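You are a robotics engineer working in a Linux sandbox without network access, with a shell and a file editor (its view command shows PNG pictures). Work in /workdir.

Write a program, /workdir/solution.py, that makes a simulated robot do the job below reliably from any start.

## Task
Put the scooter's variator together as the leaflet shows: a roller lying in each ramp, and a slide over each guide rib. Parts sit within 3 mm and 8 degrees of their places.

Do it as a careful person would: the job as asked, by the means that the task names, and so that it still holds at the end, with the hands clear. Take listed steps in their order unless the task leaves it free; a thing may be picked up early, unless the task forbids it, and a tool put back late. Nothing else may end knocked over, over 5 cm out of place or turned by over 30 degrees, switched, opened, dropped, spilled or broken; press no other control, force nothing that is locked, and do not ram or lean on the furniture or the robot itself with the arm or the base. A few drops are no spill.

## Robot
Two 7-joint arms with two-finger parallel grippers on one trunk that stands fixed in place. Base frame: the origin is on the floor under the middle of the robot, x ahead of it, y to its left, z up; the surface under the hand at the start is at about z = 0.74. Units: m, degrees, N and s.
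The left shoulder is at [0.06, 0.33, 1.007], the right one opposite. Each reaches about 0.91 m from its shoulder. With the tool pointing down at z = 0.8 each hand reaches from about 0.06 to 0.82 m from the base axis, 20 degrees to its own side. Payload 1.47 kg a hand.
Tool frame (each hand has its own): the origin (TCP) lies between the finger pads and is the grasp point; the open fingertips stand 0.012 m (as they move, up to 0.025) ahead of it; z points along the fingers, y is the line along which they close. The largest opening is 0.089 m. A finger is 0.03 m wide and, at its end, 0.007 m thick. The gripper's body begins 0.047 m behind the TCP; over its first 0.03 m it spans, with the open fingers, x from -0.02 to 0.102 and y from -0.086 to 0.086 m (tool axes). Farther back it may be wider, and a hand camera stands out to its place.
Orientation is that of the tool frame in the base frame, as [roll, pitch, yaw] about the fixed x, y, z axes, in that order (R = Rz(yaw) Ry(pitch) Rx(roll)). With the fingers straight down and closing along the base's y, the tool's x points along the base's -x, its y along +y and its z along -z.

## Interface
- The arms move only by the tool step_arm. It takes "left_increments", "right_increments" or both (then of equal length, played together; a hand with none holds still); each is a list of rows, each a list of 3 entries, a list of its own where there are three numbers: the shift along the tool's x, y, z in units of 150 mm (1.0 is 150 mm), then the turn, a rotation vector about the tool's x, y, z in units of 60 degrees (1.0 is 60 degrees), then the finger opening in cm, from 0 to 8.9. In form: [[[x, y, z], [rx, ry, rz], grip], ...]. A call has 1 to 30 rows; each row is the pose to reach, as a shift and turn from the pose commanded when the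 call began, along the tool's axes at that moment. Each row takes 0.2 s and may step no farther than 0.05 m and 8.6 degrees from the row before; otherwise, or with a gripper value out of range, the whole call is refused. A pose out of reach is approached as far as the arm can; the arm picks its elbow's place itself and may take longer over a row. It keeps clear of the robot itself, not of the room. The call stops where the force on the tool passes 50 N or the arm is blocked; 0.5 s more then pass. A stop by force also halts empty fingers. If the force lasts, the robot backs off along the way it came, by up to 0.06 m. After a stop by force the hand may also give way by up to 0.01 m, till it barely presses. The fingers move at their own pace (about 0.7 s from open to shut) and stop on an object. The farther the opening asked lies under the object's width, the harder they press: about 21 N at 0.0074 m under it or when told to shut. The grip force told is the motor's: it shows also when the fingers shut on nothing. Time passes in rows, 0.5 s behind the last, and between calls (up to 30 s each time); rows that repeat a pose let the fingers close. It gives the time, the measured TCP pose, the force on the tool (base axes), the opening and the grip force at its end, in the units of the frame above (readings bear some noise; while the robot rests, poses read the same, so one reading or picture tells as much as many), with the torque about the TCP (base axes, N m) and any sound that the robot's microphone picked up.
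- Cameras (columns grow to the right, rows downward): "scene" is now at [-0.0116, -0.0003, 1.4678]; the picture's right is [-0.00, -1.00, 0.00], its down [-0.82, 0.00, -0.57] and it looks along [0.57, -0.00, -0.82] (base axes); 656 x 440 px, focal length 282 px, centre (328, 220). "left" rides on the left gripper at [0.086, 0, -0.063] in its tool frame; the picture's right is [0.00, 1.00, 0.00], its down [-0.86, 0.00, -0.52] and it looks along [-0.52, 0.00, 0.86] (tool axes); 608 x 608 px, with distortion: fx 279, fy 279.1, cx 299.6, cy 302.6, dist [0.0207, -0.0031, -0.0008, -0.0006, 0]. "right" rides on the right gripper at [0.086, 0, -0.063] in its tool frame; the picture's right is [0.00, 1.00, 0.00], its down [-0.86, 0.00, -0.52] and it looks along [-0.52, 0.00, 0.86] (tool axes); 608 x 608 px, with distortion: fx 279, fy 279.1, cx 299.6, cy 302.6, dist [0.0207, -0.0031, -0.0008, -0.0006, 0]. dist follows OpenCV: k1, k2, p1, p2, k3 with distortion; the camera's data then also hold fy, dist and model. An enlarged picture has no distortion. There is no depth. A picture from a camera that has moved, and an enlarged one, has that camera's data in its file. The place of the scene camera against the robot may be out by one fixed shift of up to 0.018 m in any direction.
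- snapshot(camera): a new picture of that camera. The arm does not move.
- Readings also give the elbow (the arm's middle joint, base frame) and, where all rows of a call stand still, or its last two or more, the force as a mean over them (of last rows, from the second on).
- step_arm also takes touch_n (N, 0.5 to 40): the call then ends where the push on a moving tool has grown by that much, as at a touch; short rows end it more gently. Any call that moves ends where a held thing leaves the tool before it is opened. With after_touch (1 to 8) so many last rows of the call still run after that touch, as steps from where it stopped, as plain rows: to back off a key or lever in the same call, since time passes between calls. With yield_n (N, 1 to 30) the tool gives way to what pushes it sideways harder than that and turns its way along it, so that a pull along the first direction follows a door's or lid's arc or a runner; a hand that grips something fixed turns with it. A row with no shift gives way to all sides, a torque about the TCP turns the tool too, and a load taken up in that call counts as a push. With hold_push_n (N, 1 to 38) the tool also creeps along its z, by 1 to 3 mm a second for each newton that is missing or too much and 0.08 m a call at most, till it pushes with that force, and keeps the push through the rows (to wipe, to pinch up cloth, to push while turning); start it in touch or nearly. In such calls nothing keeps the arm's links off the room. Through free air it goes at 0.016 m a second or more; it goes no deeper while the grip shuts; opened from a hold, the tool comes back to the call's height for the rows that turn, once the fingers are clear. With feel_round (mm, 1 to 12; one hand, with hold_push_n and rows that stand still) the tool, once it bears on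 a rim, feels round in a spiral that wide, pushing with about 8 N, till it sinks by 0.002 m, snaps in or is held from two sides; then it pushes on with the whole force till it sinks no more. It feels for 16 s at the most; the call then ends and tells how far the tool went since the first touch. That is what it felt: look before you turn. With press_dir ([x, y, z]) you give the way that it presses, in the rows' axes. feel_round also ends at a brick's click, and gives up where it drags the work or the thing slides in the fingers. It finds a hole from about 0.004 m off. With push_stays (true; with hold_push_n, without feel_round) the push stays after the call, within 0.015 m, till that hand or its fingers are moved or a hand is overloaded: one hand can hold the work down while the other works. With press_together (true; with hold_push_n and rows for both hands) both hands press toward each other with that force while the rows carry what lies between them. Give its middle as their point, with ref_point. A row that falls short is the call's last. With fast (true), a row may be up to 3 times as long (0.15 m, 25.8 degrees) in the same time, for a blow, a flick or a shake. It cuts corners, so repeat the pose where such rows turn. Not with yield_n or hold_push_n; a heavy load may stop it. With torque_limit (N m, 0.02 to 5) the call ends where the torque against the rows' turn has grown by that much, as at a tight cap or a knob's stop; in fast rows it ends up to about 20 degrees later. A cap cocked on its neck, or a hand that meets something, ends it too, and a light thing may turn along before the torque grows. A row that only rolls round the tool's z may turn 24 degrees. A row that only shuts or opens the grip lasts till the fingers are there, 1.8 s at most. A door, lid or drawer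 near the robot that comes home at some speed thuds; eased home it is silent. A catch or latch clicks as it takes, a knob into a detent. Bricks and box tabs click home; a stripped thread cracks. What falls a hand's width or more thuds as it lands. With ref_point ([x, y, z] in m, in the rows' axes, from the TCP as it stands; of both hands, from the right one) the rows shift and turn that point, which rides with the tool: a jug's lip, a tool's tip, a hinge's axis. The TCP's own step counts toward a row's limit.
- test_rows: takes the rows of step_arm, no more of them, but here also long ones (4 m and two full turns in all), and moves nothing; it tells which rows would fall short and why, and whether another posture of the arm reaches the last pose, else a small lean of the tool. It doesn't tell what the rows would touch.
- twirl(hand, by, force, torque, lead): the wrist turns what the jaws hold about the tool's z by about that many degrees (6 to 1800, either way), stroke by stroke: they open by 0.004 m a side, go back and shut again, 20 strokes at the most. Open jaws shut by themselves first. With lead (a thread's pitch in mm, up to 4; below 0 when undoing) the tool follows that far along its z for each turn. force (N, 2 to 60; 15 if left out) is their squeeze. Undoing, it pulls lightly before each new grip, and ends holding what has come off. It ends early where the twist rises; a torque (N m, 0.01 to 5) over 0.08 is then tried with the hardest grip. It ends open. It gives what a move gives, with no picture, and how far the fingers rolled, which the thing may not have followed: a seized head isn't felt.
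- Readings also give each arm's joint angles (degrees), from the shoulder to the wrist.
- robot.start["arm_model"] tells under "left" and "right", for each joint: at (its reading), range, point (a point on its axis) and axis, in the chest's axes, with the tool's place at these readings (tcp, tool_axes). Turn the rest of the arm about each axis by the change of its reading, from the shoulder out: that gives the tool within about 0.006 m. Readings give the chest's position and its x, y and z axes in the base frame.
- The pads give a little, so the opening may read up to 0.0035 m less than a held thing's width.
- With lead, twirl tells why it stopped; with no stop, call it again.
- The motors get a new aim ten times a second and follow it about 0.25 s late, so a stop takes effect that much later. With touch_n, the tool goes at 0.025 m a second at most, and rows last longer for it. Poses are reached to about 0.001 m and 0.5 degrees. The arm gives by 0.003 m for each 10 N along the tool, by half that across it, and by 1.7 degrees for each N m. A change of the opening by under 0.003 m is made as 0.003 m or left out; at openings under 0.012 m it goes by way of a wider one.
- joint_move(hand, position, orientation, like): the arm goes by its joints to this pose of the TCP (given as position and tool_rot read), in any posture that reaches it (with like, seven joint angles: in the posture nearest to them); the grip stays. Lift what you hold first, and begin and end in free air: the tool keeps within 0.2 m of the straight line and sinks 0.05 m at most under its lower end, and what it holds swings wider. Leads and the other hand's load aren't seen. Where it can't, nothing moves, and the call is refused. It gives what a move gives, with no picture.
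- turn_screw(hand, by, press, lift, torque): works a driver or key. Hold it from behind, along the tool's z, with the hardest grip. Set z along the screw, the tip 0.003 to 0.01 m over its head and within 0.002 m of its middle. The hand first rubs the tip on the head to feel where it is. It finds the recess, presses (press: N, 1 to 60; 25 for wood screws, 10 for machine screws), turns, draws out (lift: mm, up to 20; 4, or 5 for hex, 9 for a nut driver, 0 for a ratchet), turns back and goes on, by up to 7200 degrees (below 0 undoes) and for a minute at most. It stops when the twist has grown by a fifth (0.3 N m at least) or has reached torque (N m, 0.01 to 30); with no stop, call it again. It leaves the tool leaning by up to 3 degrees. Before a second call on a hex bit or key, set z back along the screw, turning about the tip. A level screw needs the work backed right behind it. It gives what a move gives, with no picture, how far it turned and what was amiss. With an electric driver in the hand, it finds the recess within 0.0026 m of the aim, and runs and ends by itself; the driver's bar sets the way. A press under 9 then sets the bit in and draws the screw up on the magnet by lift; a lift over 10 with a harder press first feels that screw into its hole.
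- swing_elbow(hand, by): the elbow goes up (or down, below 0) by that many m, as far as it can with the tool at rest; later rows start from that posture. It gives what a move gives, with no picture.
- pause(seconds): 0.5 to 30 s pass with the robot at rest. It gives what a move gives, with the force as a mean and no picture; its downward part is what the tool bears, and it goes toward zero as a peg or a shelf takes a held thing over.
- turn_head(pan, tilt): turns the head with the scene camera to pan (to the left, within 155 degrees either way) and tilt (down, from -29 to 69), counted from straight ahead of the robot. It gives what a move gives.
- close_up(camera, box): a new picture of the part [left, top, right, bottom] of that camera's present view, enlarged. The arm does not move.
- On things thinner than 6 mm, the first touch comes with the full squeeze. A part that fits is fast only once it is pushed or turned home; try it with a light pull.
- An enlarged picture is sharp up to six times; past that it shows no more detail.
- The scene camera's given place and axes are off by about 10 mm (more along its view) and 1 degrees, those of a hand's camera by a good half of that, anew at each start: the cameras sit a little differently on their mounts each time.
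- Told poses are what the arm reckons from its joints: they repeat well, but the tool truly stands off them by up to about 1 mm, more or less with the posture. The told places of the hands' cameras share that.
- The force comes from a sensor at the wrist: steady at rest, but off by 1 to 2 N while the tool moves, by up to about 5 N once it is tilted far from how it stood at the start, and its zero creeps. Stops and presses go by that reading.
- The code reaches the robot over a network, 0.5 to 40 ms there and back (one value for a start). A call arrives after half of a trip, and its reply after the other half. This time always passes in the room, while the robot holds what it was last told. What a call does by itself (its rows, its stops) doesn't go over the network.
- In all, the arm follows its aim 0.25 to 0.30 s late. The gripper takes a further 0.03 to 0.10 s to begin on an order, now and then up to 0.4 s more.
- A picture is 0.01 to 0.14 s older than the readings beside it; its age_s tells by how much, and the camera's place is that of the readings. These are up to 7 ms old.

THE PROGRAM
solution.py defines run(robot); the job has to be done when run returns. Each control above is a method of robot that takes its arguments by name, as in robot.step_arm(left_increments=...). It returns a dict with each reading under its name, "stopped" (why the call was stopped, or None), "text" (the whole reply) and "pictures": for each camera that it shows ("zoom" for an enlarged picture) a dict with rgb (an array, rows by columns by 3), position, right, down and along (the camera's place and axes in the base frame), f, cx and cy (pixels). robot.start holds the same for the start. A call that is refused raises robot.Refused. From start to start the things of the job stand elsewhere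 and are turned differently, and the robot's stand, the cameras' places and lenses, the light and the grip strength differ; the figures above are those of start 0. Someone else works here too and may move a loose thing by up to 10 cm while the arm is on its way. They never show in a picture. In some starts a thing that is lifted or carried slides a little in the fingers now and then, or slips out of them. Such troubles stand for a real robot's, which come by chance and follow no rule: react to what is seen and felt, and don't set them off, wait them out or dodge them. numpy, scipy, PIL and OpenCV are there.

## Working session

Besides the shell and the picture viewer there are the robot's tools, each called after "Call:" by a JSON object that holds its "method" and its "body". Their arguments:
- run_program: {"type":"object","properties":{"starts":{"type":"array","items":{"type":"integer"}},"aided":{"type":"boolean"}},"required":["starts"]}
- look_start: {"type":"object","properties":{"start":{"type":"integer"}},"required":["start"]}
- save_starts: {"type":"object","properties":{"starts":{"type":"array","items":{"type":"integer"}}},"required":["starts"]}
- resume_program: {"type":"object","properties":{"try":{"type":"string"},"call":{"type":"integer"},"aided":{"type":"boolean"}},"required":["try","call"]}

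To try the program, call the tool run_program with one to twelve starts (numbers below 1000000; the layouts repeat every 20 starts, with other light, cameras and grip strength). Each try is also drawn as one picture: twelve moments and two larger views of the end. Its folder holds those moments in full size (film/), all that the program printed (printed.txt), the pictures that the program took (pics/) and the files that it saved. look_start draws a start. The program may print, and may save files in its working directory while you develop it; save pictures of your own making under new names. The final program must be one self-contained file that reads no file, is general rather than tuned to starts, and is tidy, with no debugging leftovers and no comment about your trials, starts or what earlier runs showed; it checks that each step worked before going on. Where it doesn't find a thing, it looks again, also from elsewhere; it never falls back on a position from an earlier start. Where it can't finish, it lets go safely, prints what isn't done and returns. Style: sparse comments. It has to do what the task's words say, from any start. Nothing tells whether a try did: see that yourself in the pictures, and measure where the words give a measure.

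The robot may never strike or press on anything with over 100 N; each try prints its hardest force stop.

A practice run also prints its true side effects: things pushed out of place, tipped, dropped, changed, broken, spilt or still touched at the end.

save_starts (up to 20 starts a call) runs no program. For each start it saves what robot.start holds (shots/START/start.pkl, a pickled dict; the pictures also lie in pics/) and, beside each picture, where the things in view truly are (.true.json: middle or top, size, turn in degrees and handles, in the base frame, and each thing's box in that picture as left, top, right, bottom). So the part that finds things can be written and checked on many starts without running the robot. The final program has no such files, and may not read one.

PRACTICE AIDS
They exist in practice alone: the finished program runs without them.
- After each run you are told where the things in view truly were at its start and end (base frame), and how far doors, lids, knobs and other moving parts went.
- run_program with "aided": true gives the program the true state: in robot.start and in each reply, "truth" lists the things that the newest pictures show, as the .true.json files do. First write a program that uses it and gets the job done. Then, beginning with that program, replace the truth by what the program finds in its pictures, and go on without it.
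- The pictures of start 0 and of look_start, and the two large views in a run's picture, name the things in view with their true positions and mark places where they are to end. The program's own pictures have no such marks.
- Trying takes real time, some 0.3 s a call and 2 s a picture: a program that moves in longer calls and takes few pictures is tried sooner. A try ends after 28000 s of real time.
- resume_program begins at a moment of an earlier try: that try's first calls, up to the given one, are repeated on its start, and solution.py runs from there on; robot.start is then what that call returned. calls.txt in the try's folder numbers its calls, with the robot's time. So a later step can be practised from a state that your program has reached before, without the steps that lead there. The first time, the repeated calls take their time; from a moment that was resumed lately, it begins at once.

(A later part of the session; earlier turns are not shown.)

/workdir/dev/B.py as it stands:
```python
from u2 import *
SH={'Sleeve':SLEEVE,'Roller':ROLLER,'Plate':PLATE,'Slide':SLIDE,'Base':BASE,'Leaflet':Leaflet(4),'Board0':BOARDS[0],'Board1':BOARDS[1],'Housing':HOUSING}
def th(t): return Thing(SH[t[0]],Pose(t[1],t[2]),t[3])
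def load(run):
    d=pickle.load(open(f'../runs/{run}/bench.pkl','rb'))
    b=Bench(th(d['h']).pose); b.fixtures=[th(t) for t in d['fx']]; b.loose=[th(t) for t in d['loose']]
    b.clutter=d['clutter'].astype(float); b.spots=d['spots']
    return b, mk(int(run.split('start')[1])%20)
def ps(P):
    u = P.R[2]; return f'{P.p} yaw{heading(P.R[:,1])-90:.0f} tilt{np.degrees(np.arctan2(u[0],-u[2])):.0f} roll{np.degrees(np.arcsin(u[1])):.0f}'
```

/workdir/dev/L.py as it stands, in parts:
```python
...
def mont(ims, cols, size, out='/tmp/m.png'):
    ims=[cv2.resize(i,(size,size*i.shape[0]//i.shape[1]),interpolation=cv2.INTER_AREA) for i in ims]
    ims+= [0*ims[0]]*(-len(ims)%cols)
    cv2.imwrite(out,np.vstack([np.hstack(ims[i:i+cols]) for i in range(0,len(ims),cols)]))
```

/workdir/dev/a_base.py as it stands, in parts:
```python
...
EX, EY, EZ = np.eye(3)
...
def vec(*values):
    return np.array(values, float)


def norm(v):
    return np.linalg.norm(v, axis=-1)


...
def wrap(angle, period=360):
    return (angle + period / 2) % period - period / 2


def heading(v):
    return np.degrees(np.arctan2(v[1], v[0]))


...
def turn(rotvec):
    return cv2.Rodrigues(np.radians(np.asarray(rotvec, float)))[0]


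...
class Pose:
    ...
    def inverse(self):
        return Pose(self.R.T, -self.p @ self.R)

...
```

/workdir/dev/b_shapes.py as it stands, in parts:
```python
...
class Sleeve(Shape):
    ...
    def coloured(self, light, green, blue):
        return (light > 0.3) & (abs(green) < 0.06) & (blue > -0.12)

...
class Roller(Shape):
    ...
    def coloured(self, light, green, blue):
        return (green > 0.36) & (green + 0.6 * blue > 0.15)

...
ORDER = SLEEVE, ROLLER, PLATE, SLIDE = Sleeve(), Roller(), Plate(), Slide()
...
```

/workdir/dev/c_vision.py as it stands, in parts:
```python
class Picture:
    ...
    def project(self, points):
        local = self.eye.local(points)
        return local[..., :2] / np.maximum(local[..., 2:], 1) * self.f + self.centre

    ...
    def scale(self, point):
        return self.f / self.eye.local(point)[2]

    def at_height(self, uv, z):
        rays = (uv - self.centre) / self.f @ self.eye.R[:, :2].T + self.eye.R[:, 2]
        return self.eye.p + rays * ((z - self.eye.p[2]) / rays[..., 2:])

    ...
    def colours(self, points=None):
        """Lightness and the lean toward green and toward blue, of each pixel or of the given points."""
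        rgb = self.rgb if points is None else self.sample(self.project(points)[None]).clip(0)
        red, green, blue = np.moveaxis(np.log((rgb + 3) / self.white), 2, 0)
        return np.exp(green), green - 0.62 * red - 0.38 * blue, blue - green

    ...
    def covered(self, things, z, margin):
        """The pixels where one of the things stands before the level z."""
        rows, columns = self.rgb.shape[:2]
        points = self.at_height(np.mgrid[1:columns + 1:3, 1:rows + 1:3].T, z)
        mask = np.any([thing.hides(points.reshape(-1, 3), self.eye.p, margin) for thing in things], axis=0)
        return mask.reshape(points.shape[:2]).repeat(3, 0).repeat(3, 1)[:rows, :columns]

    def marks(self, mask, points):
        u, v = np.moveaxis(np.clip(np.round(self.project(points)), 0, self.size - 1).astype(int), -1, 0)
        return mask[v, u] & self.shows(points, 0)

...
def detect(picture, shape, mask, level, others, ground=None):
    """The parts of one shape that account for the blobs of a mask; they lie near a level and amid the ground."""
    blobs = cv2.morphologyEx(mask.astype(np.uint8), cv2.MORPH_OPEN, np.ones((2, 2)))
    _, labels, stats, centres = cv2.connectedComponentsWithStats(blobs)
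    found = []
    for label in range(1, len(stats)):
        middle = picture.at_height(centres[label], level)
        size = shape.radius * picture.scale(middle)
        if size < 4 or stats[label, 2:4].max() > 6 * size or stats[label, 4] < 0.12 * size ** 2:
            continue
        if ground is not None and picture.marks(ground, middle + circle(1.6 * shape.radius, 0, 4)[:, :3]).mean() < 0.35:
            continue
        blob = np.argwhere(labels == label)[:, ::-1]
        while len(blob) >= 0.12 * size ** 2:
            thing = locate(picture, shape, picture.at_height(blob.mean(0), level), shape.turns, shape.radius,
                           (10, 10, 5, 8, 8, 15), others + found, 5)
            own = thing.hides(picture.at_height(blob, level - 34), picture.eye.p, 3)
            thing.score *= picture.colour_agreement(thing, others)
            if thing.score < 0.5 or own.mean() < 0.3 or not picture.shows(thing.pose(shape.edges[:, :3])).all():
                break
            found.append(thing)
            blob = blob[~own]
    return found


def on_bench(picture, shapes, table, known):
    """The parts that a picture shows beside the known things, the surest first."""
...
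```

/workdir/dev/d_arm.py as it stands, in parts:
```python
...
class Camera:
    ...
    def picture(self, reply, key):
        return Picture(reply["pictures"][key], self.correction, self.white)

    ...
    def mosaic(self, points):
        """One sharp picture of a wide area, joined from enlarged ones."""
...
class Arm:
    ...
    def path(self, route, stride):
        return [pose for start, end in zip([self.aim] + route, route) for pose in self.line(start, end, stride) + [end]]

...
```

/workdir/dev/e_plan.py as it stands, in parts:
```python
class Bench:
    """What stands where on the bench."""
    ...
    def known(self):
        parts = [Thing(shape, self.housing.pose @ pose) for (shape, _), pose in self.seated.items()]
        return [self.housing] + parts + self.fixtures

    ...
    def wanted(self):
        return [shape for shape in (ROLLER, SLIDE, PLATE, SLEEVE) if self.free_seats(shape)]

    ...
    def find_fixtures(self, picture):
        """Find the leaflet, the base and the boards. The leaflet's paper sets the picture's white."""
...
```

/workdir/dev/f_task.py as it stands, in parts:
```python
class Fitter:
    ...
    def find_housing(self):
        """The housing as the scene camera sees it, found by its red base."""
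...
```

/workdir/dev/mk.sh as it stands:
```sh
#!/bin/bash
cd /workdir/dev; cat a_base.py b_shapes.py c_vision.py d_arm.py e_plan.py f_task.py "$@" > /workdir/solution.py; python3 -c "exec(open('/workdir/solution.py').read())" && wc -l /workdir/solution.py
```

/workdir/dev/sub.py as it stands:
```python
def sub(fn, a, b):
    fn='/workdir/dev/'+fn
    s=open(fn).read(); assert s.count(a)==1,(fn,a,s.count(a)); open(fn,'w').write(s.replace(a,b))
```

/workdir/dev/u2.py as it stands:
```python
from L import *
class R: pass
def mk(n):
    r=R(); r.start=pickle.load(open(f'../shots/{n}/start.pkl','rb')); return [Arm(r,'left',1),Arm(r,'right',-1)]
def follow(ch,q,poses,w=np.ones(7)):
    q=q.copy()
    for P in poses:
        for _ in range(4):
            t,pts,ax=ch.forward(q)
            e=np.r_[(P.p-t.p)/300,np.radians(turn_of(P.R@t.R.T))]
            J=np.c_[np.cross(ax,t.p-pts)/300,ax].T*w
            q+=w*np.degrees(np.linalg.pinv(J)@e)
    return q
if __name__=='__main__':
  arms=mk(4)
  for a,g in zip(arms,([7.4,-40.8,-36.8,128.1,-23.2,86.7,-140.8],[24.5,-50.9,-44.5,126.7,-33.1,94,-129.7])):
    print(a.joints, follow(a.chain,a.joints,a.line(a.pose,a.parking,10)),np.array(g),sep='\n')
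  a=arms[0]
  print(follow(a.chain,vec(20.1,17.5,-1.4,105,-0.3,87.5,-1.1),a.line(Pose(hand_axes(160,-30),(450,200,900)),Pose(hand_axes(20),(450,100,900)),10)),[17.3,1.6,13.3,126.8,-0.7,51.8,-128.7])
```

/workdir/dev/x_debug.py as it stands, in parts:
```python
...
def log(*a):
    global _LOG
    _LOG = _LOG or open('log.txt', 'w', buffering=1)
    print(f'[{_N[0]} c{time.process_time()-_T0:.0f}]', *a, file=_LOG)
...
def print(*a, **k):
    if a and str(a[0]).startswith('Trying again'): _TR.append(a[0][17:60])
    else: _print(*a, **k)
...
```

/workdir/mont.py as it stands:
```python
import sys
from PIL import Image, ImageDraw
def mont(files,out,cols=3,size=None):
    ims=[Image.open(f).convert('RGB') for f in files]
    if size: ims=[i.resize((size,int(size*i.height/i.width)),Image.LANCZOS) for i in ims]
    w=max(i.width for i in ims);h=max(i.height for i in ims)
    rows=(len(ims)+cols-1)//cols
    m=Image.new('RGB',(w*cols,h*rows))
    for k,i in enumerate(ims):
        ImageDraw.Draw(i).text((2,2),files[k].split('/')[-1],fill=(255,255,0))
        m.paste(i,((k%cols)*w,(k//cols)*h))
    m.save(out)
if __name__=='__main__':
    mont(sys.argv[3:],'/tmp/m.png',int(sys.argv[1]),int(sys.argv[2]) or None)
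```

Call:
{"method": "run_program", "body": {"starts": [4,6,15,18,8,1]}}

```text
start 4: the program ran to its end; ended at 501 s after 268 calls; force stops 0; side effects: none; picture: runs/014_start4/film.png
truly, at the start (base frame, m): green roller middle [0.73, 0.162, 0.749], turned -38.0 degrees; green roller middle [0.512, -0.008, 0.749], turned -177.0 degrees; green roller middle [0.75, 0.272, 0.749], turned 45.0 degrees; green roller middle [0.524, 0.108, 0.749], turned -119.0 degrees; green roller middle [0.674, 0.009, 0.757], turned 64.0 degrees; green roller middle [0.756, 0.345, 0.749], turned 7.0 degrees; steel sleeve middle [0.545, -0.272, 0.759], turned 83.0 degrees; ramp plate middle [0.724, -0.153, 0.756], turned -179.0 degrees; white slide middle [0.672, 0.119, 0.756], turned 40.0 degrees; white slide middle [0.42, -0.164, 0.748], turned -108.0 degrees; white slide middle [0.617, -0.248, 0.748], turned 141.0 degrees; roller board middle [0.587, 0.265, 0.746], turned -90.0 degrees; slide board middle [0.587, -0.135, 0.748], turned -90.0 degrees; orange lead middle [0.519, -0.342, 0.742]
truly, at the end (base frame, m): green roller middle [0.65, 0.088, 0.779], turned 59.0 degrees; green roller middle [0.612, 0.065, 0.779], turned -178.0 degrees; green roller middle [0.663, 0.065, 0.779], turned -1.0 degrees; green roller middle [0.624, 0.087, 0.779], turned -61.0 degrees; green roller middle [0.65, 0.043, 0.779], turned -60.0 degrees; steel sleeve middle [0.637, 0.065, 0.769], turned 110.0 degrees; ramp plate middle [0.637, 0.065, 0.795], turned -90.0 degrees; white slide middle [0.672, 0.085, 0.794], turned 30.0 degrees; white slide middle [0.637, 0.026, 0.794], turned -90.0 degrees; white slide middle [0.603, 0.085, 0.794], turned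 150.0 degrees; perished brown damper middle [0.517, 0.605, 0.753], turned -20.0 degrees; yellow lead middle [0.519, -0.458, 0.742]; orange lead middle [0.519, -0.342, 0.742]
calls 268 cpu 79 seated 11 {}

start 6: the program ran to its end; ended at 2254 s after 775 calls; force stops 0; side effects: none; picture: runs/014_start6/film.png
truly, at the start (base frame, m): green roller middle [0.762, 0.294, 0.749], turned 74.0 degrees; green roller middle [0.498, 0.254, 0.758], turned 100.0 degrees; green roller middle [0.487, 0.036, 0.749], turned 11.0 degrees; green roller middle [0.506, -0.025, 0.749], turned -102.0 degrees; green roller middle [0.698, 0.303, 0.749], turned 139.0 degrees; green roller middle [0.604, 0.007, 0.757], turned -76.0 degrees; steel sleeve middle [0.459, -0.19, 0.752], turned -87.0 degrees; ramp plate middle [0.694, -0.013, 0.759], turned -17.0 degrees; white slide middle [0.56, -0.3, 0.748], turned -95.0 degrees; white slide middle [0.57, 0.059, 0.756], turned 120.0 degrees; white slide middle [0.529, 0.02, 0.748], turned -145.0 degrees; roller board middle [0.554, 0.279, 0.746], turned -78.0 degrees; orange lead middle [0.519, -0.342, 0.742]; slide board middle [0.607, -0.147, 0.748], turned -86.0 degrees; orange plug middle [0.629, -0.318, 0.746], turned -90.0 degrees; orange plug middle [0.629, -0.366, 0.746], turned -90.0 degrees
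truly, at the end (base frame, m): green roller middle [0.65, 0.043, 0.779], turned -59.0 degrees; green roller middle [0.624, 0.087, 0.779], turned 120.0 degrees; green roller middle [0.612, 0.065, 0.779], turned -1.0 degrees; green roller middle [0.624, 0.043, 0.779], turned -123.0 degrees; green roller middle [0.65, 0.087, 0.779], turned 60.0 degrees; green roller middle [0.662, 0.065, 0.779], turned -177.0 degrees; steel sleeve middle [0.637, 0.065, 0.769], turned -97.0 degrees; ramp plate middle [0.637, 0.066, 0.795], turned 30.0 degrees; white slide middle [0.529, 0.064, 0.748], turned -175.0 degrees; white slide middle [0.637, 0.026, 0.794], turned -90.0 degrees; white slide middle [0.602, 0.086, 0.794], turned 150.0 degrees; perished brown damper middle [0.517, 0.605, 0.753], turned -20.0 degrees; yellow lead middle [0.519, -0.458, 0.742]
Not done, as the right arm was stopped: the hand fell short. Not in place: 1 x slide.
calls 775 cpu 949 seated 10 {'a roller is no longer where it was.': 1, 'the left arm was stopped: the hand fell sho': 11, 'the left arm was stopped: stopped in row 3 ': 1, 'the right arm was stopped: stopped in row 1': 1, 'the right arm was stopped: the hand fell sh': 3}

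start 15: the program ran to its end; ended at 1284 s after 740 calls; force stops 0; side effects: none; picture: runs/014_start15/film.png
truly, at the start (base frame, m): green roller middle [0.557, 0.159, 0.749], turned 86.0 degrees; green roller middle [0.419, 0.097, 0.758], turned -108.0 degrees; green roller middle [0.486, -0.143, 0.749], turned -122.0 degrees; green roller middle [0.411, 0.078, 0.747], turned -168.0 degrees; green roller middle [0.291, 0.161, 0.749], turned 86.0 degrees; green roller middle [0.298, 0.018, 0.749], turned 49.0 degrees; steel sleeve middle [0.358, -0.102, 0.759], turned 20.0 degrees; ramp plate middle [0.424, -0.336, 0.753], turned -65.0 degrees; white slide middle [0.576, -0.003, 0.746], turned -76.0 degrees; white slide middle [0.356, -0.051, 0.748], turned -112.0 degrees; white slide middle [0.272, -0.168, 0.748], turned 176.0 degrees; roller board middle [0.437, 0.165, 0.746], turned -90.0 degrees; slide board middle [0.437, -0.235, 0.748], turned -90.0 degrees
truly, at the end (base frame, m): green roller middle [0.474, -0.057, 0.779], turned 62.0 degrees; green roller middle [0.5, -0.013, 0.779], turned -121.0 degrees; green roller middle [0.512, -0.035, 0.779], turned -180.0 degrees; green roller middle [0.624, -0.305, 0.749], turned 180.0 degrees; green roller middle [0.474, -0.013, 0.779], turned 120.0 degrees; green roller middle [0.462, -0.035, 0.779], turned 0.0 degrees; steel sleeve middle [0.487, -0.035, 0.769], turned 0.0 degrees; ramp plate middle [0.424, -0.336, 0.753], turned -65.0 degrees; white slide middle [0.576, -0.003, 0.746], turned -76.0 degrees; white slide middle [0.356, -0.051, 0.748], turned -112.0 degrees; white slide middle [0.272, -0.168, 0.748], turned 176.0 degrees; dust cover middle [0.487,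 0.705, 0.867], turned -90.0 degrees; perished brown damper middle [0.367, 0.505, 0.753], turned -20.0 degrees; yellow lead middle [0.369, -0.558, 0.742]; sprocket carrier middle [0.487, 0.705, 0.836], turned -90.0 degrees; orange lead middle [0.369, -0.442, 0.742]
Not done, as too many attempts have failed. Not in place: 1 x roller, 1 x ramp plate, 3 x slide.
calls 740 cpu 217 seated 6 {'a sleeve is no longer where it was.': 1}

start 18: the program ran to its end; ended at 576 s after 305 calls; force stops 0; side effects: none; picture: runs/014_start18/film.png
truly, at the start (base frame, m): green roller middle [0.704, 0.096, 0.749], turned -18.0 degrees; green roller middle [0.536, -0.09, 0.749], turned 171.0 degrees; green roller middle [0.502, 0.164, 0.758], turned 19.0 degrees; green roller middle [0.581, 0.308, 0.747], turned -37.0 degrees; green roller middle [0.419, 0.137, 0.749], turned 76.0 degrees; green roller middle [0.824, 0.193, 0.749], turned -120.0 degrees; steel sleeve middle [0.62, -0.15, 0.756], turned 156.0 degrees; ramp plate middle [0.623, -0.316, 0.758], turned -15.0 degrees; white slide middle [0.666, 0.049, 0.756], turned 39.0 degrees; white slide middle [0.472, -0.058, 0.748], turned -60.0 degrees; white slide middle [0.448, -0.361, 0.748], turned 148.0 degrees; slide board middle [0.581, -0.247, 0.748], turned -90.0 degrees; roller board middle [0.574, 0.204, 0.746], turned -111.0 degrees; orange lead middle [0.519, -0.442, 0.742]
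truly, at the end (base frame, m): green roller middle [0.65, -0.057, 0.779], turned 121.0 degrees; green roller middle [0.624, -0.057, 0.779], turned 60.0 degrees; green roller middle [0.612, -0.035, 0.779], turned 0.0 degrees; green roller middle [0.65, -0.013, 0.779], turned -121.0 degrees; green roller middle [0.624, -0.013, 0.779], turned 121.0 degrees; green roller middle [0.662, -0.034, 0.779], turned 180.0 degrees; steel sleeve middle [0.637, -0.035, 0.769], turned -164.0 degrees; ramp plate middle [0.637, -0.035, 0.795], turned 30.0 degrees; white slide middle [0.672, -0.015, 0.794], turned 29.0 degrees; white slide middle [0.603, -0.015, 0.794], turned 150.0 degrees; white slide middle [0.637, -0.075, 0.794], turned -91.0 degrees; perished brown damper middle [0.517, 0.505, 0.753], turned -20.0 degrees; yellow lead middle [0.519, -0.558, 0.742]; orange lead middle [0.519, -0.442, 0.742]; dust cover middle [0.637, 0.705, 0.867], turned -90.0 degrees; sprocket carrier middle [0.637, 0.705, 0.836], turned -90.0 degrees
calls 305 cpu 93 seated 11 {}

start 8: the program ran to its end; ended at 748 s after 329 calls; force stops 0; side effects: none; picture: runs/014_start8/film.png
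truly, at the start (base frame, m): green roller middle [0.412, 0.1, 0.749], turned -16.0 degrees; green roller middle [0.637, 0.266, 0.749], turned 47.0 degrees; green roller middle [0.431, 0.002, 0.749], turned 17.0 degrees; green roller middle [0.755, -0.068, 0.749], turned -14.0 degrees; green roller middle [0.592, 0.246, 0.749], turned -16.0 degrees; green roller middle [0.742, 0.021, 0.749], turned 58.0 degrees; steel sleeve middle [0.748, -0.249, 0.759], turned 47.0 degrees; ramp plate middle [0.525, -0.424, 0.749], turned -178.0 degrees; white slide middle [0.605, -0.14, 0.756], turned 53.0 degrees; white slide middle [0.445, -0.067, 0.748], turned 28.0 degrees; white slide middle [0.566, -0.205, 0.757], turned 137.0 degrees; roller board middle [0.587, 0.115, 0.746], turned -90.0 degrees; slide board middle [0.587, -0.285, 0.748], turned -90.0 degrees; perished brown damper middle [0.517, 0.455, 0.753], turned -20.0 degrees; yellow scrap tray middle [0.677, 0.405, 0.757], turned -90.0 degrees; orange lead middle [0.519, -0.492, 0.742]
truly, at the end (base frame, m): green roller middle [0.624, -0.063, 0.779], turned -61.0 degrees; green roller middle [0.624, -0.107, 0.779], turned 60.0 degrees; green roller middle [0.612, -0.085, 0.779], turned 0.0 degrees; green roller middle [0.649, -0.062, 0.779], turned -120.0 degrees; green roller middle [0.662, -0.085, 0.779], turned 0.0 degrees; steel sleeve middle [0.637, -0.085, 0.769], turned 62.0 degrees; ramp plate middle [0.637, -0.085, 0.795], turned -90.0 degrees; white slide middle [0.637, -0.124, 0.794], turned -90.0 degrees; white slide middle [0.672, -0.064, 0.794], turned 30.0 degrees; white slide middle [0.603, -0.065, 0.794], turned 150.0 degrees; yellow lead middle [0.519, -0.608, 0.742]; perished brown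 damper middle [0.517, 0.455, 0.753], turned -20.0 degrees; orange lead middle [0.519, -0.492, 0.742]; dust cover middle [0.637, 0.655, 0.867], turned -90.0 degrees; sprocket carrier middle [0.637, 0.655, 0.836], turned -90.0 degrees
calls 329 cpu 191 seated 11 {'a sleeve is not to be found.': 1}

start 1: the program ran to its end; ended at 512 s after 269 calls; force stops 0; side effects: none; picture: runs/014_start1/film.png
truly, at the start (base frame, m): green roller middle [0.39, -0.037, 0.749], turned 157.0 degrees; green roller middle [0.411, 0.327, 0.749], turned 2.0 degrees; green roller middle [0.614, 0.205, 0.749], turned 19.0 degrees; green roller middle [0.342, 0.121, 0.758], turned 54.0 degrees; green roller middle [0.318, -0.042, 0.749], turned 100.0 degrees; green roller middle [0.297, 0.209, 0.749], turned 153.0 degrees; steel sleeve middle [0.351, 0.006, 0.759], turned -140.0 degrees; ramp plate middle [0.539, -0.265, 0.764], turned 163.0 degrees; white slide middle [0.275, -0.228, 0.748], turned -15.0 degrees; white slide middle [0.341, 0.057, 0.748], turned -52.0 degrees; white slide middle [0.479, -0.142, 0.748], turned 166.0 degrees; slide board middle [0.447, -0.272, 0.748], turned -79.0 degrees; roller board middle [0.437, 0.165, 0.746], turned -90.0 degrees; orange plug middle [0.479, -0.418, 0.746], turned -90.0 degrees; orange lead middle [0.369, -0.442, 0.742]; orange plug middle [0.479, -0.466, 0.746], turned -90.0 degrees
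truly, at the end (base frame, m): green roller middle [0.5, -0.057, 0.779], turned 121.0 degrees; green roller middle [0.5, -0.012, 0.779], turned 60.0 degrees; green roller middle [0.513, -0.035, 0.779], turned -180.0 degrees; green roller middle [0.461, -0.035, 0.779], turned 0.0 degrees; green roller middle [0.474, -0.057, 0.779], turned 60.0 degrees; green roller middle [0.474, -0.013, 0.779], turned 121.0 degrees; steel sleeve middle [0.487, -0.035, 0.769], turned -132.0 degrees; ramp plate middle [0.487, -0.035, 0.795], turned 150.0 degrees; white slide middle [0.453, -0.015, 0.794], turned 150.0 degrees; white slide middle [0.487, -0.075, 0.794], turned -90.0 degrees; white slide middle [0.522, -0.015, 0.794], turned 30.0 degrees; dust cover middle [0.487, 0.705, 0.867], turned -90.0 degrees; perished brown damper middle [0.367, 0.505, 0.753], turned -20.0 degrees; yellow lead middle [0.369, -0.558, 0.742]; sprocket carrier middle [0.487, 0.705, 0.836], turned -90.0 degrees; orange lead middle [0.369, -0.442, 0.742]
calls 269 cpu 83 seated 11 {'the right arm was stopped: the hand fell sh': 1}
```

```bash
cd /workdir; grep -h -B2 TROUBLE runs/014_start6/log.txt runs/014_start1/log.txt | cut -c1-330 | head -70
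```

```text
[56 c33]   plan take a roller cost2.4 0.9s right [509.4 -16.7 775.4] yaw-103 tilt0 roll0 w14 open26.0 clr6.0
[60 c33]     close_i s0.03 c0.0 d [ 0.6 -0.3  0. ] [ 0.   0.  -0.1]
[60 c33] TROUBLE a roller is no longer where it was
--
[114 c63]   STOP stopped in row 11 (left hand): the force on the tool changed by as much as was asked; the commanded pose now lies on the row's line, as far along as t
[114 c63] feel left2.4 err[0.  0.7 2.3] F[-0.2, -0.1, 0.6] q[ 32.  43.  -1.  84.   1.  53. -89.]
[116 c63] TROUBLE the left arm was stopped: the hand fell short [ 32.5  39.9  -0.6  86.3   0.4  54.1 -88.4] [590.3  -1.1 811.9] yaw60 tilt-0 roll0 t: 233.0
--
[173 c82]   plan put a roller down cost4.4 0.0s [649.4  41.3 812. ] yaw-240 tilt-15 roll-0 seatTrue clr1.6
[174 c82]   STOP stopped in row 3 (left hand): the held thing left the tool; the commanded pose is now the measured one
[174 c82] TROUBLE the left arm was stopped: stopped in row 3 (left hand): the held thing left the tool; the commanded pose is now the measured one [   8.3   59.6  -14.6   45.8   13.    75.7 -108.8] [764.6 303.8 853.7] yaw74 tilt0 roll-0 
--
[321 c123]   STOP stopped in row 17 (right hand): the held thing left the tool; the commanded pose is now the measured one
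[321 c123]   SOUND thud
[321 c123] TROUBLE the right arm was stopped: stopped in row 17 (right hand): the held thing left the tool; the commanded pose is now the measured one [ 20.9  37.6  12.   85.3 -13.6  49.1  36.7] [639.1  -6.  860.1] yaw-179 tilt10 roll-2 
--
[341 c150]   STOP stopped in row 10 (left hand): the force on the tool changed by as much as was asked; the commanded pose now lies on the row's line, as far along as t
[341 c150] feel left2.9 err[-0.7 -0.6  2.7] F[-0.3, -0.2, 0.0] q[  38.   32.    3.  106.   -3.   42. -138.]
[343 c150] TROUBLE the left arm was stopped: the hand fell short [  37.1   30.     3.5  104.5   -2.6   45.5 -137.9] [492.3 -36.  803. ] yaw0 tilt-0 roll0 t: 655.2
--
   Slide [494.2 -35.5 748.1] up[0.0, 0.0, -1.0] yaw-175 s0.76
[351 c157]   plan look there cost7.0 0.0s right [473.2 -27.8 864.9] yaw-20 tilt0 roll0
[352 c158] TROUBLE the right arm was stopped: the hand fell short [  33.    14.5    3.7  116.2   -1.2   49.2 -122.8] [470.8 -26.3 866.6] yaw-20 tilt-0 roll0 t: 675.2
--
[379 c204] feel left3.4 err[ 1.  -0.5  3.2] F[-0.5, -0.2, 0.4] q[  35.   34.    6.  103.   -4.   44. -107.]
[381 c204]   plan look there cost6.5 0.0s left [486.1 -50.5 865. ] yaw40 tilt0 roll0
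[382 c204] TROUBLE the left arm was stopped: the hand fell short [ 36.5  25.3   5.9 101.1  -3.   53.7 -96.4] [485.9 -49.2 862.1] yaw40 tilt0 roll0 t: 774.0
--
[403 c231]     examine Slide [509.2 -35.2 748.2] up[-0.0, -0.0, -1.0] yaw-175 s0.88 c1.0 d [0.3 0.1 0.2] 
[403 c249]   plan take a slide cost34.3 17.3s DRAG left [509.2 -35.2 781. ] yaw30 tilt0 roll0 [5. 0. 0.] [5. 0. 0.]
[405 c249] TROUBLE the left arm was stopped: the hand fell short [  37.9   30.6    1.8  100.9   -1.2   48.7 -109.8] [505.7 -36.9 816.6] yaw30 tilt0 roll0 t: 859.8
--
[431 c293]   STOP stopped in row 10 (right hand): the force on the tool changed by as much as was asked; the commanded pose now lies on the row's line, as far along as 
[431 c293] feel left2.6 err[ 0.3 -0.5  2.5] F[0.5, 0.2, 0.6] q[  29.   29.    5.  111.   -4.   40. -114.]
[433 c293] TROUBLE the right arm was stopped: the hand fell short [  28.1   26.8    5.   109.9   -3.7   43.4 -114.8] [519.9 -35.1 802.9] yaw-30 tilt-0 roll-0 t: 944.2
--
[473 c340] feel left3.0 err[-0.2  0.3  3. ] F[-0.5, 0.4, 0.8] q[  38.   37.   -0.   97.    0.   46. -112.]
[475 c340]   plan look there cost6.7 0.0s left [506.9 -39.5 865. ] yaw20 tilt0 roll0
[476 c340] TROUBLE the left arm was stopped: the hand fell short [  37.3   27.4    2.7   97.7   -1.6   55.5 -119.5] [506.8 -38.8 861.9] yaw20 tilt0 roll1 t: 1081.0
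--
left_moment: [0.04, -0.05, -0.01]
left
[477 c341] TROUBLE the left arm was stopped: the hand fell short [  -0.2  -37.9  -32.7  129.   -19.2   84.5 -115.1] [ 288.4  560.7 1059.3] yaw-270 tilt0 roll-0 t: 1087.6
--
[504 c380]   STOP stopped in row 10 (left hand): the force on the tool changed by as much as was asked; the commanded pose now lies on the row's line, as far along as t
[504 c380] feel left3.3 err[ 1.  -0.6  3.1] F[0.1, -0.1, 0.4] q[  36.   36.    2.   99.   -1.   45. -112.]
[506 c380] TROUBLE the left arm was stopped: the hand fell short [  35.1   33.2    2.    99.2   -1.    47.7 -112.3] [527.7 -21.8 802.8] yaw30 tilt0 roll-0 t: 1171.5
--
[527 c407]     examine Slide [527.6 -15.2 748.3] up[-0.0, -0.0, -1.0] yaw-175 s0.86 c1.0 d [-0.1 -0.1  0.4] 
[527 c424]   plan take a slide cost34.3 16.9s DRAG left [527.6 -15.2 781.1] yaw30 tilt0 roll0 [0. 5. 0.] [0. 5. 0.]
[529 c424] TROUBLE the left arm was stopped: the hand fell short [  34.7   30.7    2.3  100.3   -1.4   48.7 -112.7] [525.6 -17.6 819. ] yaw30 tilt0 roll-0 t: 1257.1
--
[567 c496]   STOP stopped in row 10 (left hand): the force on the tool changed by as much as was asked; the commanded pose now lies on the row's line, as far along as t
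[567 c496] feel left3.0 err[0.1 0.2 3. ] F[-0.2, -0.3, 0.7] q[  34.   34.    1.  102.   -1.   44. -113.]
[569 c496] TROUBLE the left arm was stopped: the hand fell short [  33.9   31.     1.7  102.8   -1.2   46.3 -113.3] [526.2  -2.  803.4] yaw30 tilt0 roll0 t: 1395.4
--
[590 c533]     examine Slide [527.5   3.7 748.1] up[-0.0, -0.0, -1.0] yaw-175 s0.89 c1.0 d [ 0.  -0.2 -0.2] 
[590 c557]   plan take a slide cost34.3 23.4s DRAG left [527.5   3.7 780.9] yaw30 tilt0 roll0 [0. 5. 0.] [0. 5. 0.]
[592 c557] TROUBLE the left arm was stopped: the hand fell short [  34.    28.9    1.4  103.7   -1.    47.3 -114.2] [524.9   2.2 817. ] yaw30 tilt-0 roll-0 t: 1498.6
--
[662 c685]     examine Slide [530.7  27.3 748. ] up[0.0, -0.0, -1.0] yaw-175 s0.86 c1.0 d [ 0.   0.2 -0.4] 
[662 c701]   plan take a slide cost34.3 16.8s DRAG left [530.7  27.3 780.8] yaw30 tilt0 roll0 [-2.5  4.3  0. ] [-2.5  4.3  0. ]
[664 c702] TROUBLE the left arm was stopped: the hand fell short [  31.5   27.3    1.7  106.3   -1.    46.5 -116.5] [527.8  25.9 816.3] yaw30 tilt0 roll0 t: 1798.3
--
[739 c877]   STOP stopped in row 10 (right hand): the force on the tool changed by as much as was asked; the commanded pose now lies on the row's line, as far along as 
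[739 c877] feel left2.9 err[-0.8 -0.2  2.7] F[0.3, 0.1, 0.6] q[  40.   38.   -0.   95.    0.   47. -111.]
[741 c877] TROUBLE the right arm was stopped: the hand fell short [  39.4   37.     0.    92.8    0.1   50.3 -110.4] [528.6  55.  802.4] yaw-30 tilt0 roll-0 t: 2126.6
--
[772 c948]   STOP stopped in row 10 (right hand): the force on the tool changed by as much as was asked; the commanded pose now lies on the row's line, as far along as 
[772 c948] feel left2.6 err[-0.3  0.3  2.6] F[0.4, 0.1, 0.3] q[  40.   40.   -0.   93.   -0.   48. -140.]
```

```bash
cd /workdir; grep "plan take\|plan put\|SEATED\|LOOSE\|TROUBLE" runs/014_start15/log.txt | cut -c1-130 | sed -n '1,6p;34,48p'; grep -B3 TROUBLE runs/014_start15/log.txt | head -4 | cut -c1-150;  sed -n '/survey/,/TROUBLE/p' runs/014_start8/log.txt | grep -i "sleeve" | cut -c1-150 | head -20
```

```text
[36 c37]   plan take a sleeve cost1.7 2.6s right [ 358.  -102.6  792.3] yaw-17 tilt0 roll0 w24 open36.0 clr6.0
[38 c37] TROUBLE a sleeve is no longer where it was
[48 c60]   plan take a sleeve cost1.7 2.4s right [299.2 -51.6 792.6] yaw-42 tilt0 roll0 w24 open36.0 clr6.0
[55 c60]   plan put a sleeve down cost2.0 0.0s [486.8 -35.3 807.9] yaw-60 tilt-0 roll0 seatTrue clr2.2
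[58 c61]   plan put a sleeve down cost1.7 0.0s [487.3 -35.1 808.1] yaw-60 tilt-0 roll0 seatTrue clr2.2
[64 c61] note Sleeve r0.12 a-121.6 z29.32 zaxis-110.9/0.7 yaw3.0 SEATED
[218 c95]   plan put a roller down cost15.7 0.0s [ 624.7 -301.9  768.9] yaw-90 tilt-15 roll0 seatFalse clr2.5
[227 c98]   plan take a roller cost19.2 2.4s right [ 625.5 -302.6  769.3] yaw-90 tilt-15 roll0 w18 open30.0 clr3.3
[234 c99]   plan put a roller down cost15.8 0.0s [ 624.7 -302.3  768.9] yaw-90 tilt-15 roll-0 seatFalse clr2.5
[243 c103]   plan take a roller cost19.2 2.5s right [ 624.7 -302.8  769.4] yaw-91 tilt-15 roll-0 w18 open30.0 clr3.4
[250 c103]   plan put a roller down cost15.4 0.0s [ 624.8 -302.4  769. ] yaw-90 tilt-15 roll-0 seatFalse clr2.7
[259 c106]   plan take a roller cost19.2 2.4s right [ 625.1 -302.4  769.5] yaw-90 tilt-15 roll0 w18 open30.0 clr3.4
[266 c107]   plan put a roller down cost15.5 0.0s [ 624.8 -302.2  769. ] yaw-90 tilt-15 roll-0 seatFalse clr2.6
[275 c111]   plan take a roller cost19.4 2.6s right [ 625.  -302.5  769.1] yaw-90 tilt-15 roll-0 w18 open30.0 clr3.0
[282 c111]   plan put a roller down cost15.7 0.0s [ 624.8 -302.5  768.9] yaw-90 tilt-15 roll0 seatFalse clr2.5
[291 c115]   plan take a roller cost19.3 2.4s right [ 625.2 -302.6  769.2] yaw-90 tilt-15 roll0 w18 open30.0 clr3.2
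[298 c115]   plan put a roller down cost15.6 0.0s [ 624.8 -302.1  768.9] yaw-90 tilt-15 roll0 seatFalse clr2.5
[307 c118]   plan take a roller cost19.3 2.4s right [ 625.  -302.6  769.2] yaw-90 tilt-15 roll-0 w18 open30.0 clr3.1
[314 c119]   plan put a roller down cost15.9 0.0s [ 624.8 -302.8  768.9] yaw-90 tilt-15 roll-0 seatFalse clr2.5
[323 c122]   plan take a roller cost19.3 2.3s right [ 625.2 -302.7  769.3] yaw-90 tilt-15 roll0 w18 open30.0 clr3.2
[330 c122]   plan put a roller down cost15.9 0.0s [ 624.7 -302.5  768.9] yaw-90 tilt-15 roll0 seatFalse clr2.5
[36 c34]     examine Sleeve [ 358.  -102.6  758.3] up[-0.01, 0.0, 1.0] yaw-0 s0.83 c1.0 d [ 0.2 -0.   0.5] 
[36 c37]   plan take a sleeve cost1.7 2.6s right [ 358.  -102.6  792.3] yaw-17 tilt0 roll0 w24 open36.0 clr6.0
[38 c37]     close_i s0.00 c0.0 d [0. 0. 0.] [ -0.    0.  -88.4]
[38 c37] TROUBLE a sleeve is no longer where it was
   Sleeve [ 814.8 -460.9  755.7] up[0.0, 0.96, 0.28] yaw-19 s0.58
[37 c31]     examine Sleeve [ 814.2 -454.9  757.2] up[-0.06, 0.88, 0.48] yaw88 s0.48 c1.0 d [-0.6  6.   1.5] 
[41 c35]     examine Sleeve [ 824.8 -452.6  748.4] up[-0.02, 0.94, 0.35] yaw-177 s0.52 c1.0 d [10.   8.2 -7.3] 
[76 c79] TROUBLE a sleeve is not to be found
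   Sleeve [ 814.7 -460.7  755.8] up[0.0, 0.96, 0.28] yaw-20 s0.59
[86 c97]     examine Sleeve [ 816.1 -455.4  754. ] up[-0.06, 0.88, 0.48] yaw88 s0.44 c1.0 d [ 1.4  5.3 -1.8] 
[90 c101]     examine Sleeve [ 824.9 -453.7  749. ] up[-0.01, 0.96, 0.29] yaw-178 s0.53 c1.0 d [10.2  7.1 -6.8] 
[109 c145] scan Plate [ 527. -426.  742.] 0.89; Roller [591. 245. 748.] 0.82; Roller [636. 265. 748.] 0.76; Roller [755. -68. 748.] 0.85; Roller [412.
[111 c146]     examine Sleeve [ 748.  -249.5  758.8] up[-0.01, 0.0, 1.0] yaw0 s0.88 c1.0 d [-0.3  0.3  0.6] 
[111 c147]   plan take a sleeve cost1.7 1.6s right [ 748.  -249.5  792.8] yaw-33 tilt0 roll0 w24 open36.0 clr6.0
[118 c148]   plan put a sleeve down cost2.1 0.0s [637.4 -85.5 808.5] yaw-15 tilt-0 roll0 seatTrue clr2.3
[121 c148]   plan put a sleeve down cost1.8 0.0s [637.4 -85.3 808.3] yaw-15 tilt-0 roll-0 seatTrue clr2.2
[127 c148] note Sleeve r0.10 a-9.5 z29.34 zaxis-27.9/0.8 yaw3.0 SEATED
[249 c170] note Sleeve r0.04 a128.2 z29.21 zaxis139.6/0.6 yaw-3.0 SEATED
```

```bash
cd /workdir; ls runs/014_start8/pics | grep png | sed -n 8,20p | tr '\n' ' '; sed -n '/survey/,+16p' runs/014_start8/log.txt | head -17; grep measure_h runs/014_start8/log.txt; python3 mont.py 3 440 $(ls runs/014_start8/pics/*.png | sed -n 13,18p)
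```

```text
018_zoom.png 028_zoom.png 032_zoom.png 034_zoom.png 037_scene.png 038_zoom.png 039_zoom.png 040_zoom.png 041_zoom.png 042_zoom.png 043_zoom.png 046_zoom.png 047_zoom.png [35 c29] survey 
   Leaflet [798.4 -93.  741.3] up[0.89, -0.0, 0.45] yaw3 s0.00
   Base [636.8 -85.5 739.2] up[0.0, -0.0, 1.0] yaw90 s0.00
   Board [ 586.6 -284.6  739.2] up[0.0, 0.0, 1.0] yaw-90 s0.86
   Board [584.9 114.4 739.2] up[0.0, -0.0, 1.0] yaw91 s0.74
   Plate [ 527.4 -425.8  742.2] up[0.0, -0.0, 1.0] yaw62 s0.89
   Slide [ 566.5 -205.7  755.9] up[0.0, -0.0, 1.0] yaw137 s0.87
   Slide [444.1 -67.9 747.7] up[-0.0, 0.0, 1.0] yaw28 s0.85
   Roller [743.   20.1 748.2] up[0.0, 1.0, 0.0] yaw59 s0.84
   Roller [590.6 245.2 748.2] up[0.0, 1.0, 0.0] yaw164 s0.83
   Roller [430.    0.8 748.2] up[0.0, 1.0, 0.0] yaw16 s0.80
   Slide [ 605.  -141.4  754.6] up[-0.0, 0.0, 1.0] yaw52 s0.78
   Roller [756.5 -68.  748.2] up[-0.0, 1.0, -0.0] yaw-8 s0.77
   Roller [636.4 264.7 748.2] up[0.0, 1.0, 0.0] yaw46 s0.76
   Roller [410.8  98.4 748.2] up[0.0, 1.0, 0.0] yaw163 s0.74
   Sleeve [ 814.8 -460.9  755.7] up[0.0, 0.96, 0.28] yaw-19 s0.58
[35 c30]   plan look there cost11.5 0.9s right [ 749.3 -347.4  914.4] yaw-60 tilt-20 roll0
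[14 c8] measure_housing [636.4 -85.6 738.9] 30.0 white[182.5 170.  157.2] [193.1 175.4 161. ]
[27 c11] measure_housing [637.1 -85.4 739.4] 30.1 white[180.8 170.  158.6] [193.1 175.4 161. ]
```

View /tmp/m.png

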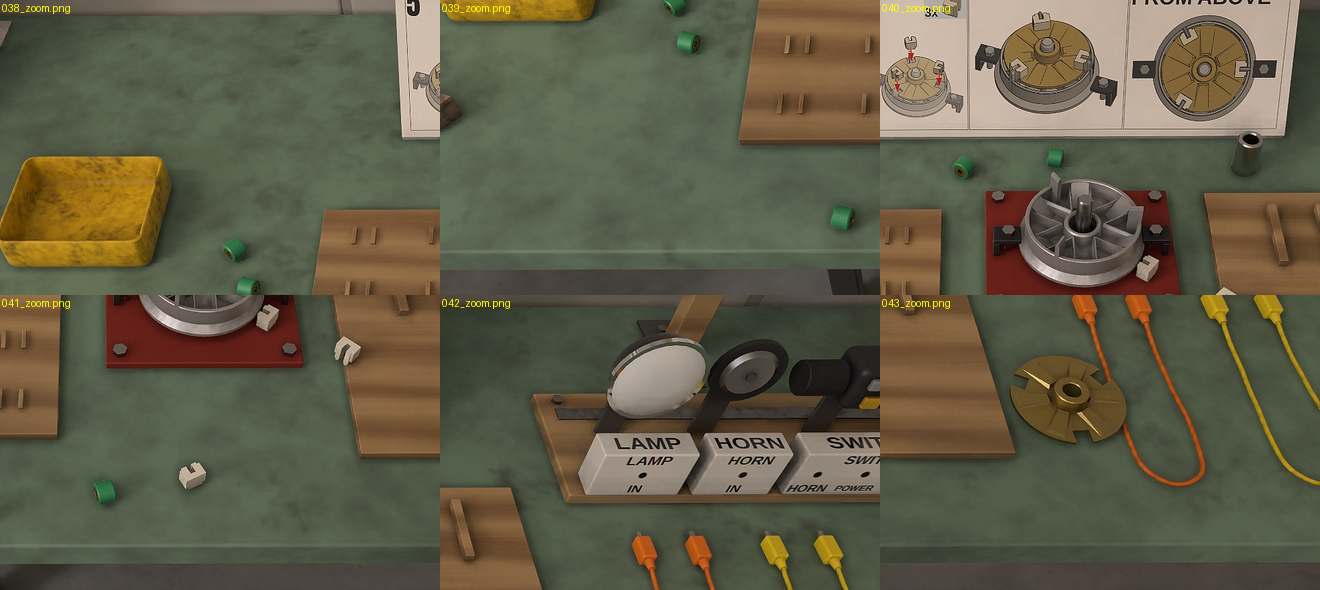

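```bash
cd /workdir/dev; cat > S.py <<'EOF'
from B import *
class Replay:
    def __init__(s,run):
        s.files=sorted(glob.glob(f'../runs/{run}/pics/*.png')); s.start=pickle.load(open(f'../shots/{int(run.split("start")[1])%20}/start.pkl','rb')); s.i=2
    def get(s,key):
        s.i+=1
        while key not in s.files[s.i]: s.i+=1
        f=s.files[s.i][:-4]; d=json.load(open(f+'.json')); d['rgb']=cv2.imread(f+'.png')[...,::-1]; return {'pictures':{key:d}}
    def snapshot(s,camera): return s.get('scene')
    def close_up(s,camera,box): return s.get('zoom')
    def turn_head(s,**k): pass
def survey_pics(run):
    fn=f'/tmp/sv_{run}.pkl'
    b,_=load(run)
    if not os.path.exists(fn):
        F=Fitter(Replay(run)); wide,seen=F.find_housing()
        F.scene.correction=wide.told.inverse()@Pose(turn(EZ*(heading(seen.R[:,0])+wrap(heading(b.centre.R[:,0])-heading(seen.R[:,0]),120))),b.centre.p)@seen.inverse()@wide.told
        wide=F.scene.snapshot(); Bench(b.centre).find_fixtures(wide); F.scene.white=wide.white
        sharp=F.scene.mosaic(b.centre.p+[(x,y,0) for x in (-270,340) for y in (-480,480)])
        pickle.dump((wide,sharp),open(fn,'wb'))
    return (b,)+pickle.load(open(fn,'rb'))
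def truth(n,name):
    t=json.load(open(glob.glob(f'../shots/{n%20}/pics/*scene.true.json')[0])); t=t if isinstance(t,list) else t.get('things',t)
    return [1000*vec(*x['centre']) for x in t if name in x['name']]
RUNS=sorted({r.split('start')[1]:r for r in sorted(os.path.basename(os.path.dirname(f)) for f in glob.glob('../runs/*/bench.pkl'))}.values())
if __name__=='__main__':
    ims=[]
    for run in RUNS:
        b,wide,sharp=survey_pics(run); p=truth(int(run.split('start')[1]),'sleeve')[0]
        u,v=sharp.project(p).astype(int); c=sharp.colours()
        L=np.log(c[0]); size=int(19*sharp.scale(p)); med=cv2.medianBlur(np.clip(L*50+200,0,255).astype('u1'),4*size+1)/50-4
        m=np.dstack([SLEEVE.coloured(*c),L-med>0.3,L-med<-0.4])*255
        ims.append(np.hstack([x[v-60:v+60,u-60:u+60] for x in (sharp.rgb[...,::-1],m)]).astype('u1'))
    print(RUNS); mont(ims,3,440)
EOF
time python3 S.py
```

```text
['012_start2', '012_start9', '013_start12', '013_start14', '013_start19', '013_start3', '014_start1', '014_start15', '014_start18', '014_start4', '014_start6', '014_start8']
real	1m47.409s
user	1m44.087s
sys	0m0.943s
```

View /tmp/m.png

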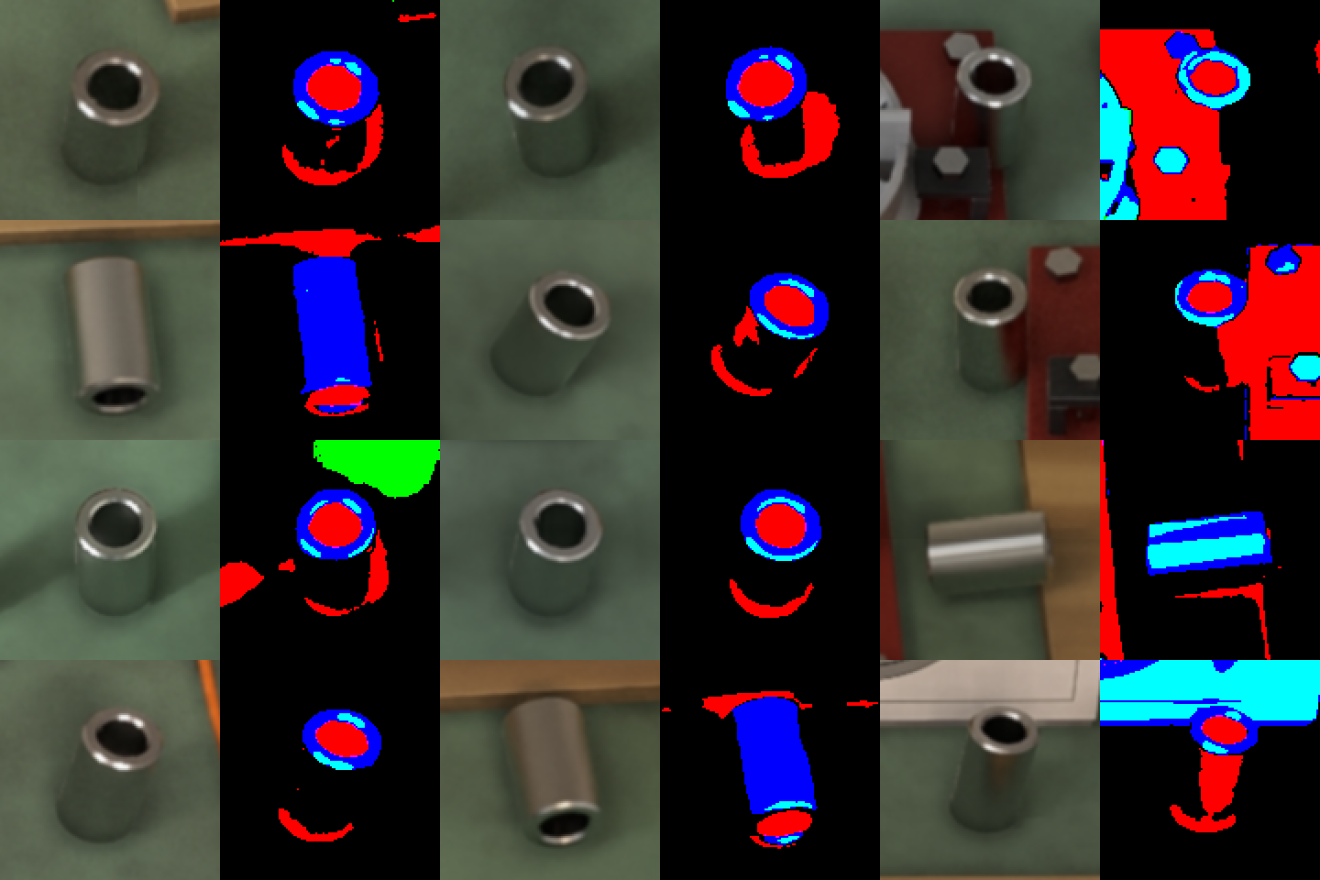

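```bash
cd /workdir/dev; python3 - <<'EOF'
from sub import sub
sub('c_vision.py','''    found = []
    for shape in shapes:
        found += detect(picture, shape, shape.coloured(*colours) & free, table + 14, known + found, ground)''','''    paper = picture.covered([thing for thing in known if isinstance(thing.shape, Leaflet)], table, 0)
    found = []
    for shape in shapes:
        mask = shape.coloured(*colours) & free & ~(paper & (shape in (SLEEVE, SLIDE)))
        if shape is SLEEVE:
            mask |= picture.holes(table + 38) & ~picture.covered(known, table + 28, 6)
        found += detect(picture, shape, mask, table + 14, known + found, ground)''')
sub('c_vision.py','''    def marks(self''','''    def holes(self, z):
        """The pixels in dark spots about as wide as the sleeve's bore."""
        scale, light = self.scale(self.at_height(self.size / 2, z)), self.rgb.max(2) + 5
        wide, narrow = (np.ones((int(width * scale) + 1,) * 2) for width in (16, 5))
        dark = cv2.morphologyEx(light, cv2.MORPH_CLOSE, wide) > 2 * light
        return ndimage.binary_opening(dark, narrow)

    def marks(self''')
sub('c_vision.py','level), shape.turns, shape.radius,','level), shape.turns, 1.25 * shape.radius,')
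EOF
cat > v7.py <<'EOF'
from S import *
import time
for run in RUNS[int(sys.argv[1])::2]:
    b,wide,sharp=survey_pics(run); n=int(run.split('start')[1]); t0=time.time()
    f=on_bench(sharp,b.wanted(),b.table,b.known()); out=[]
    for sh in ORDER:
        T=truth(n,{'slide':'white slide','roller':'green roller'}.get(sh.name,sh.name)); mine=[t for t in f if t.shape is sh]
        for p in T:
            m=[t for t in mine if norm((t.pose.p-p)[:2])<8]
            if not m: out.append(f'MISS {sh.name} {p}')
            elif m[0].score<.65 or sh is SLEEVE: out.append(f'{sh.name} {m[0].score:.2f} e{norm(m[0].pose.p-p):.1f}')
        out+=[f'FALSE {sh.name} {t.pose.p.round()} {t.score:.2f}' for t in mine if all(norm((t.pose.p-p)[:2])>8 for p in T)]
    print(run,round(time.time()-t0),out)
EOF
python3 v7.py 0 > /tmp/a & python3 v7.py 1; wait; cat /tmp/a
```

```text
012_start9 26 ['sleeve 0.76 e1.1', 'FALSE sleeve [ 711. -353.  760.] 0.60']
013_start14 19 ['sleeve 0.61 e3.0', 'MISS roller [604. 150. 757.]', 'MISS roller [609.  91. 757.]', 'FALSE slide [310. -91. 748.] 0.51', 'FALSE slide [331. -91. 746.] 0.51']
013_start3 24 ['sleeve 0.83 e0.7', 'FALSE sleeve [331. -67. 762.] 0.52', 'FALSE sleeve [ 745. -634.  758.] 0.51', 'FALSE slide [585.  10. 746.] 0.53']
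014_start15 23 ['sleeve 0.80 e1.2', 'FALSE sleeve [573.  -6. 760.] 0.63', 'FALSE sleeve [ 690. -585.  758.] 0.57', 'FALSE sleeve [349. -49. 761.] 0.51']
014_start4 22 ['sleeve 0.77 e1.4', 'FALSE sleeve [ 415. -160.  760.] 0.52', 'slide 0.63 e7.2']
014_start8 19 ['MISS sleeve [ 748. -249.  759.]', 'FALSE sleeve [ 815. -461.  756.] 0.59', 'FALSE sleeve [ 861. -647.  760.] 0.56', 'FALSE sleeve [ 859. -632.  759.] 0.53']
012_start2 22 ['sleeve 0.81 e1.8', 'MISS roller [602. 310. 759.]']
013_start12 22 ['sleeve 0.77 e2.5', 'FALSE sleeve [ 666. -356.  756.] 0.59', 'FALSE sleeve [294. -33. 762.] 0.54']
013_start19 23 ['sleeve 0.88 e1.3', 'FALSE sleeve [ 740. -525.  760.] 0.57', 'FALSE sleeve [ 388. -128.  755.] 0.53', 'FALSE sleeve [ 685. -576.  757.] 0.52']
014_start1 23 ['sleeve 0.90 e1.3', 'FALSE sleeve [ 690. -586.  760.] 0.56', 'FALSE sleeve [ 476. -159.  757.] 0.54']
014_start18 30 ['sleeve 0.81 e1.5', 'FALSE sleeve [ 861. -584.  759.] 0.54', 'FALSE sleeve [ 818. -407.  752.] 0.53', 'FALSE slide [ 624. -140.  747.] 0.61', 'FALSE slide [ 629. -140.  750.] 0.60']
014_start6 19 ['sleeve 0.62 e0.7', 'FALSE sleeve [567.  55. 766.] 0.58']
```

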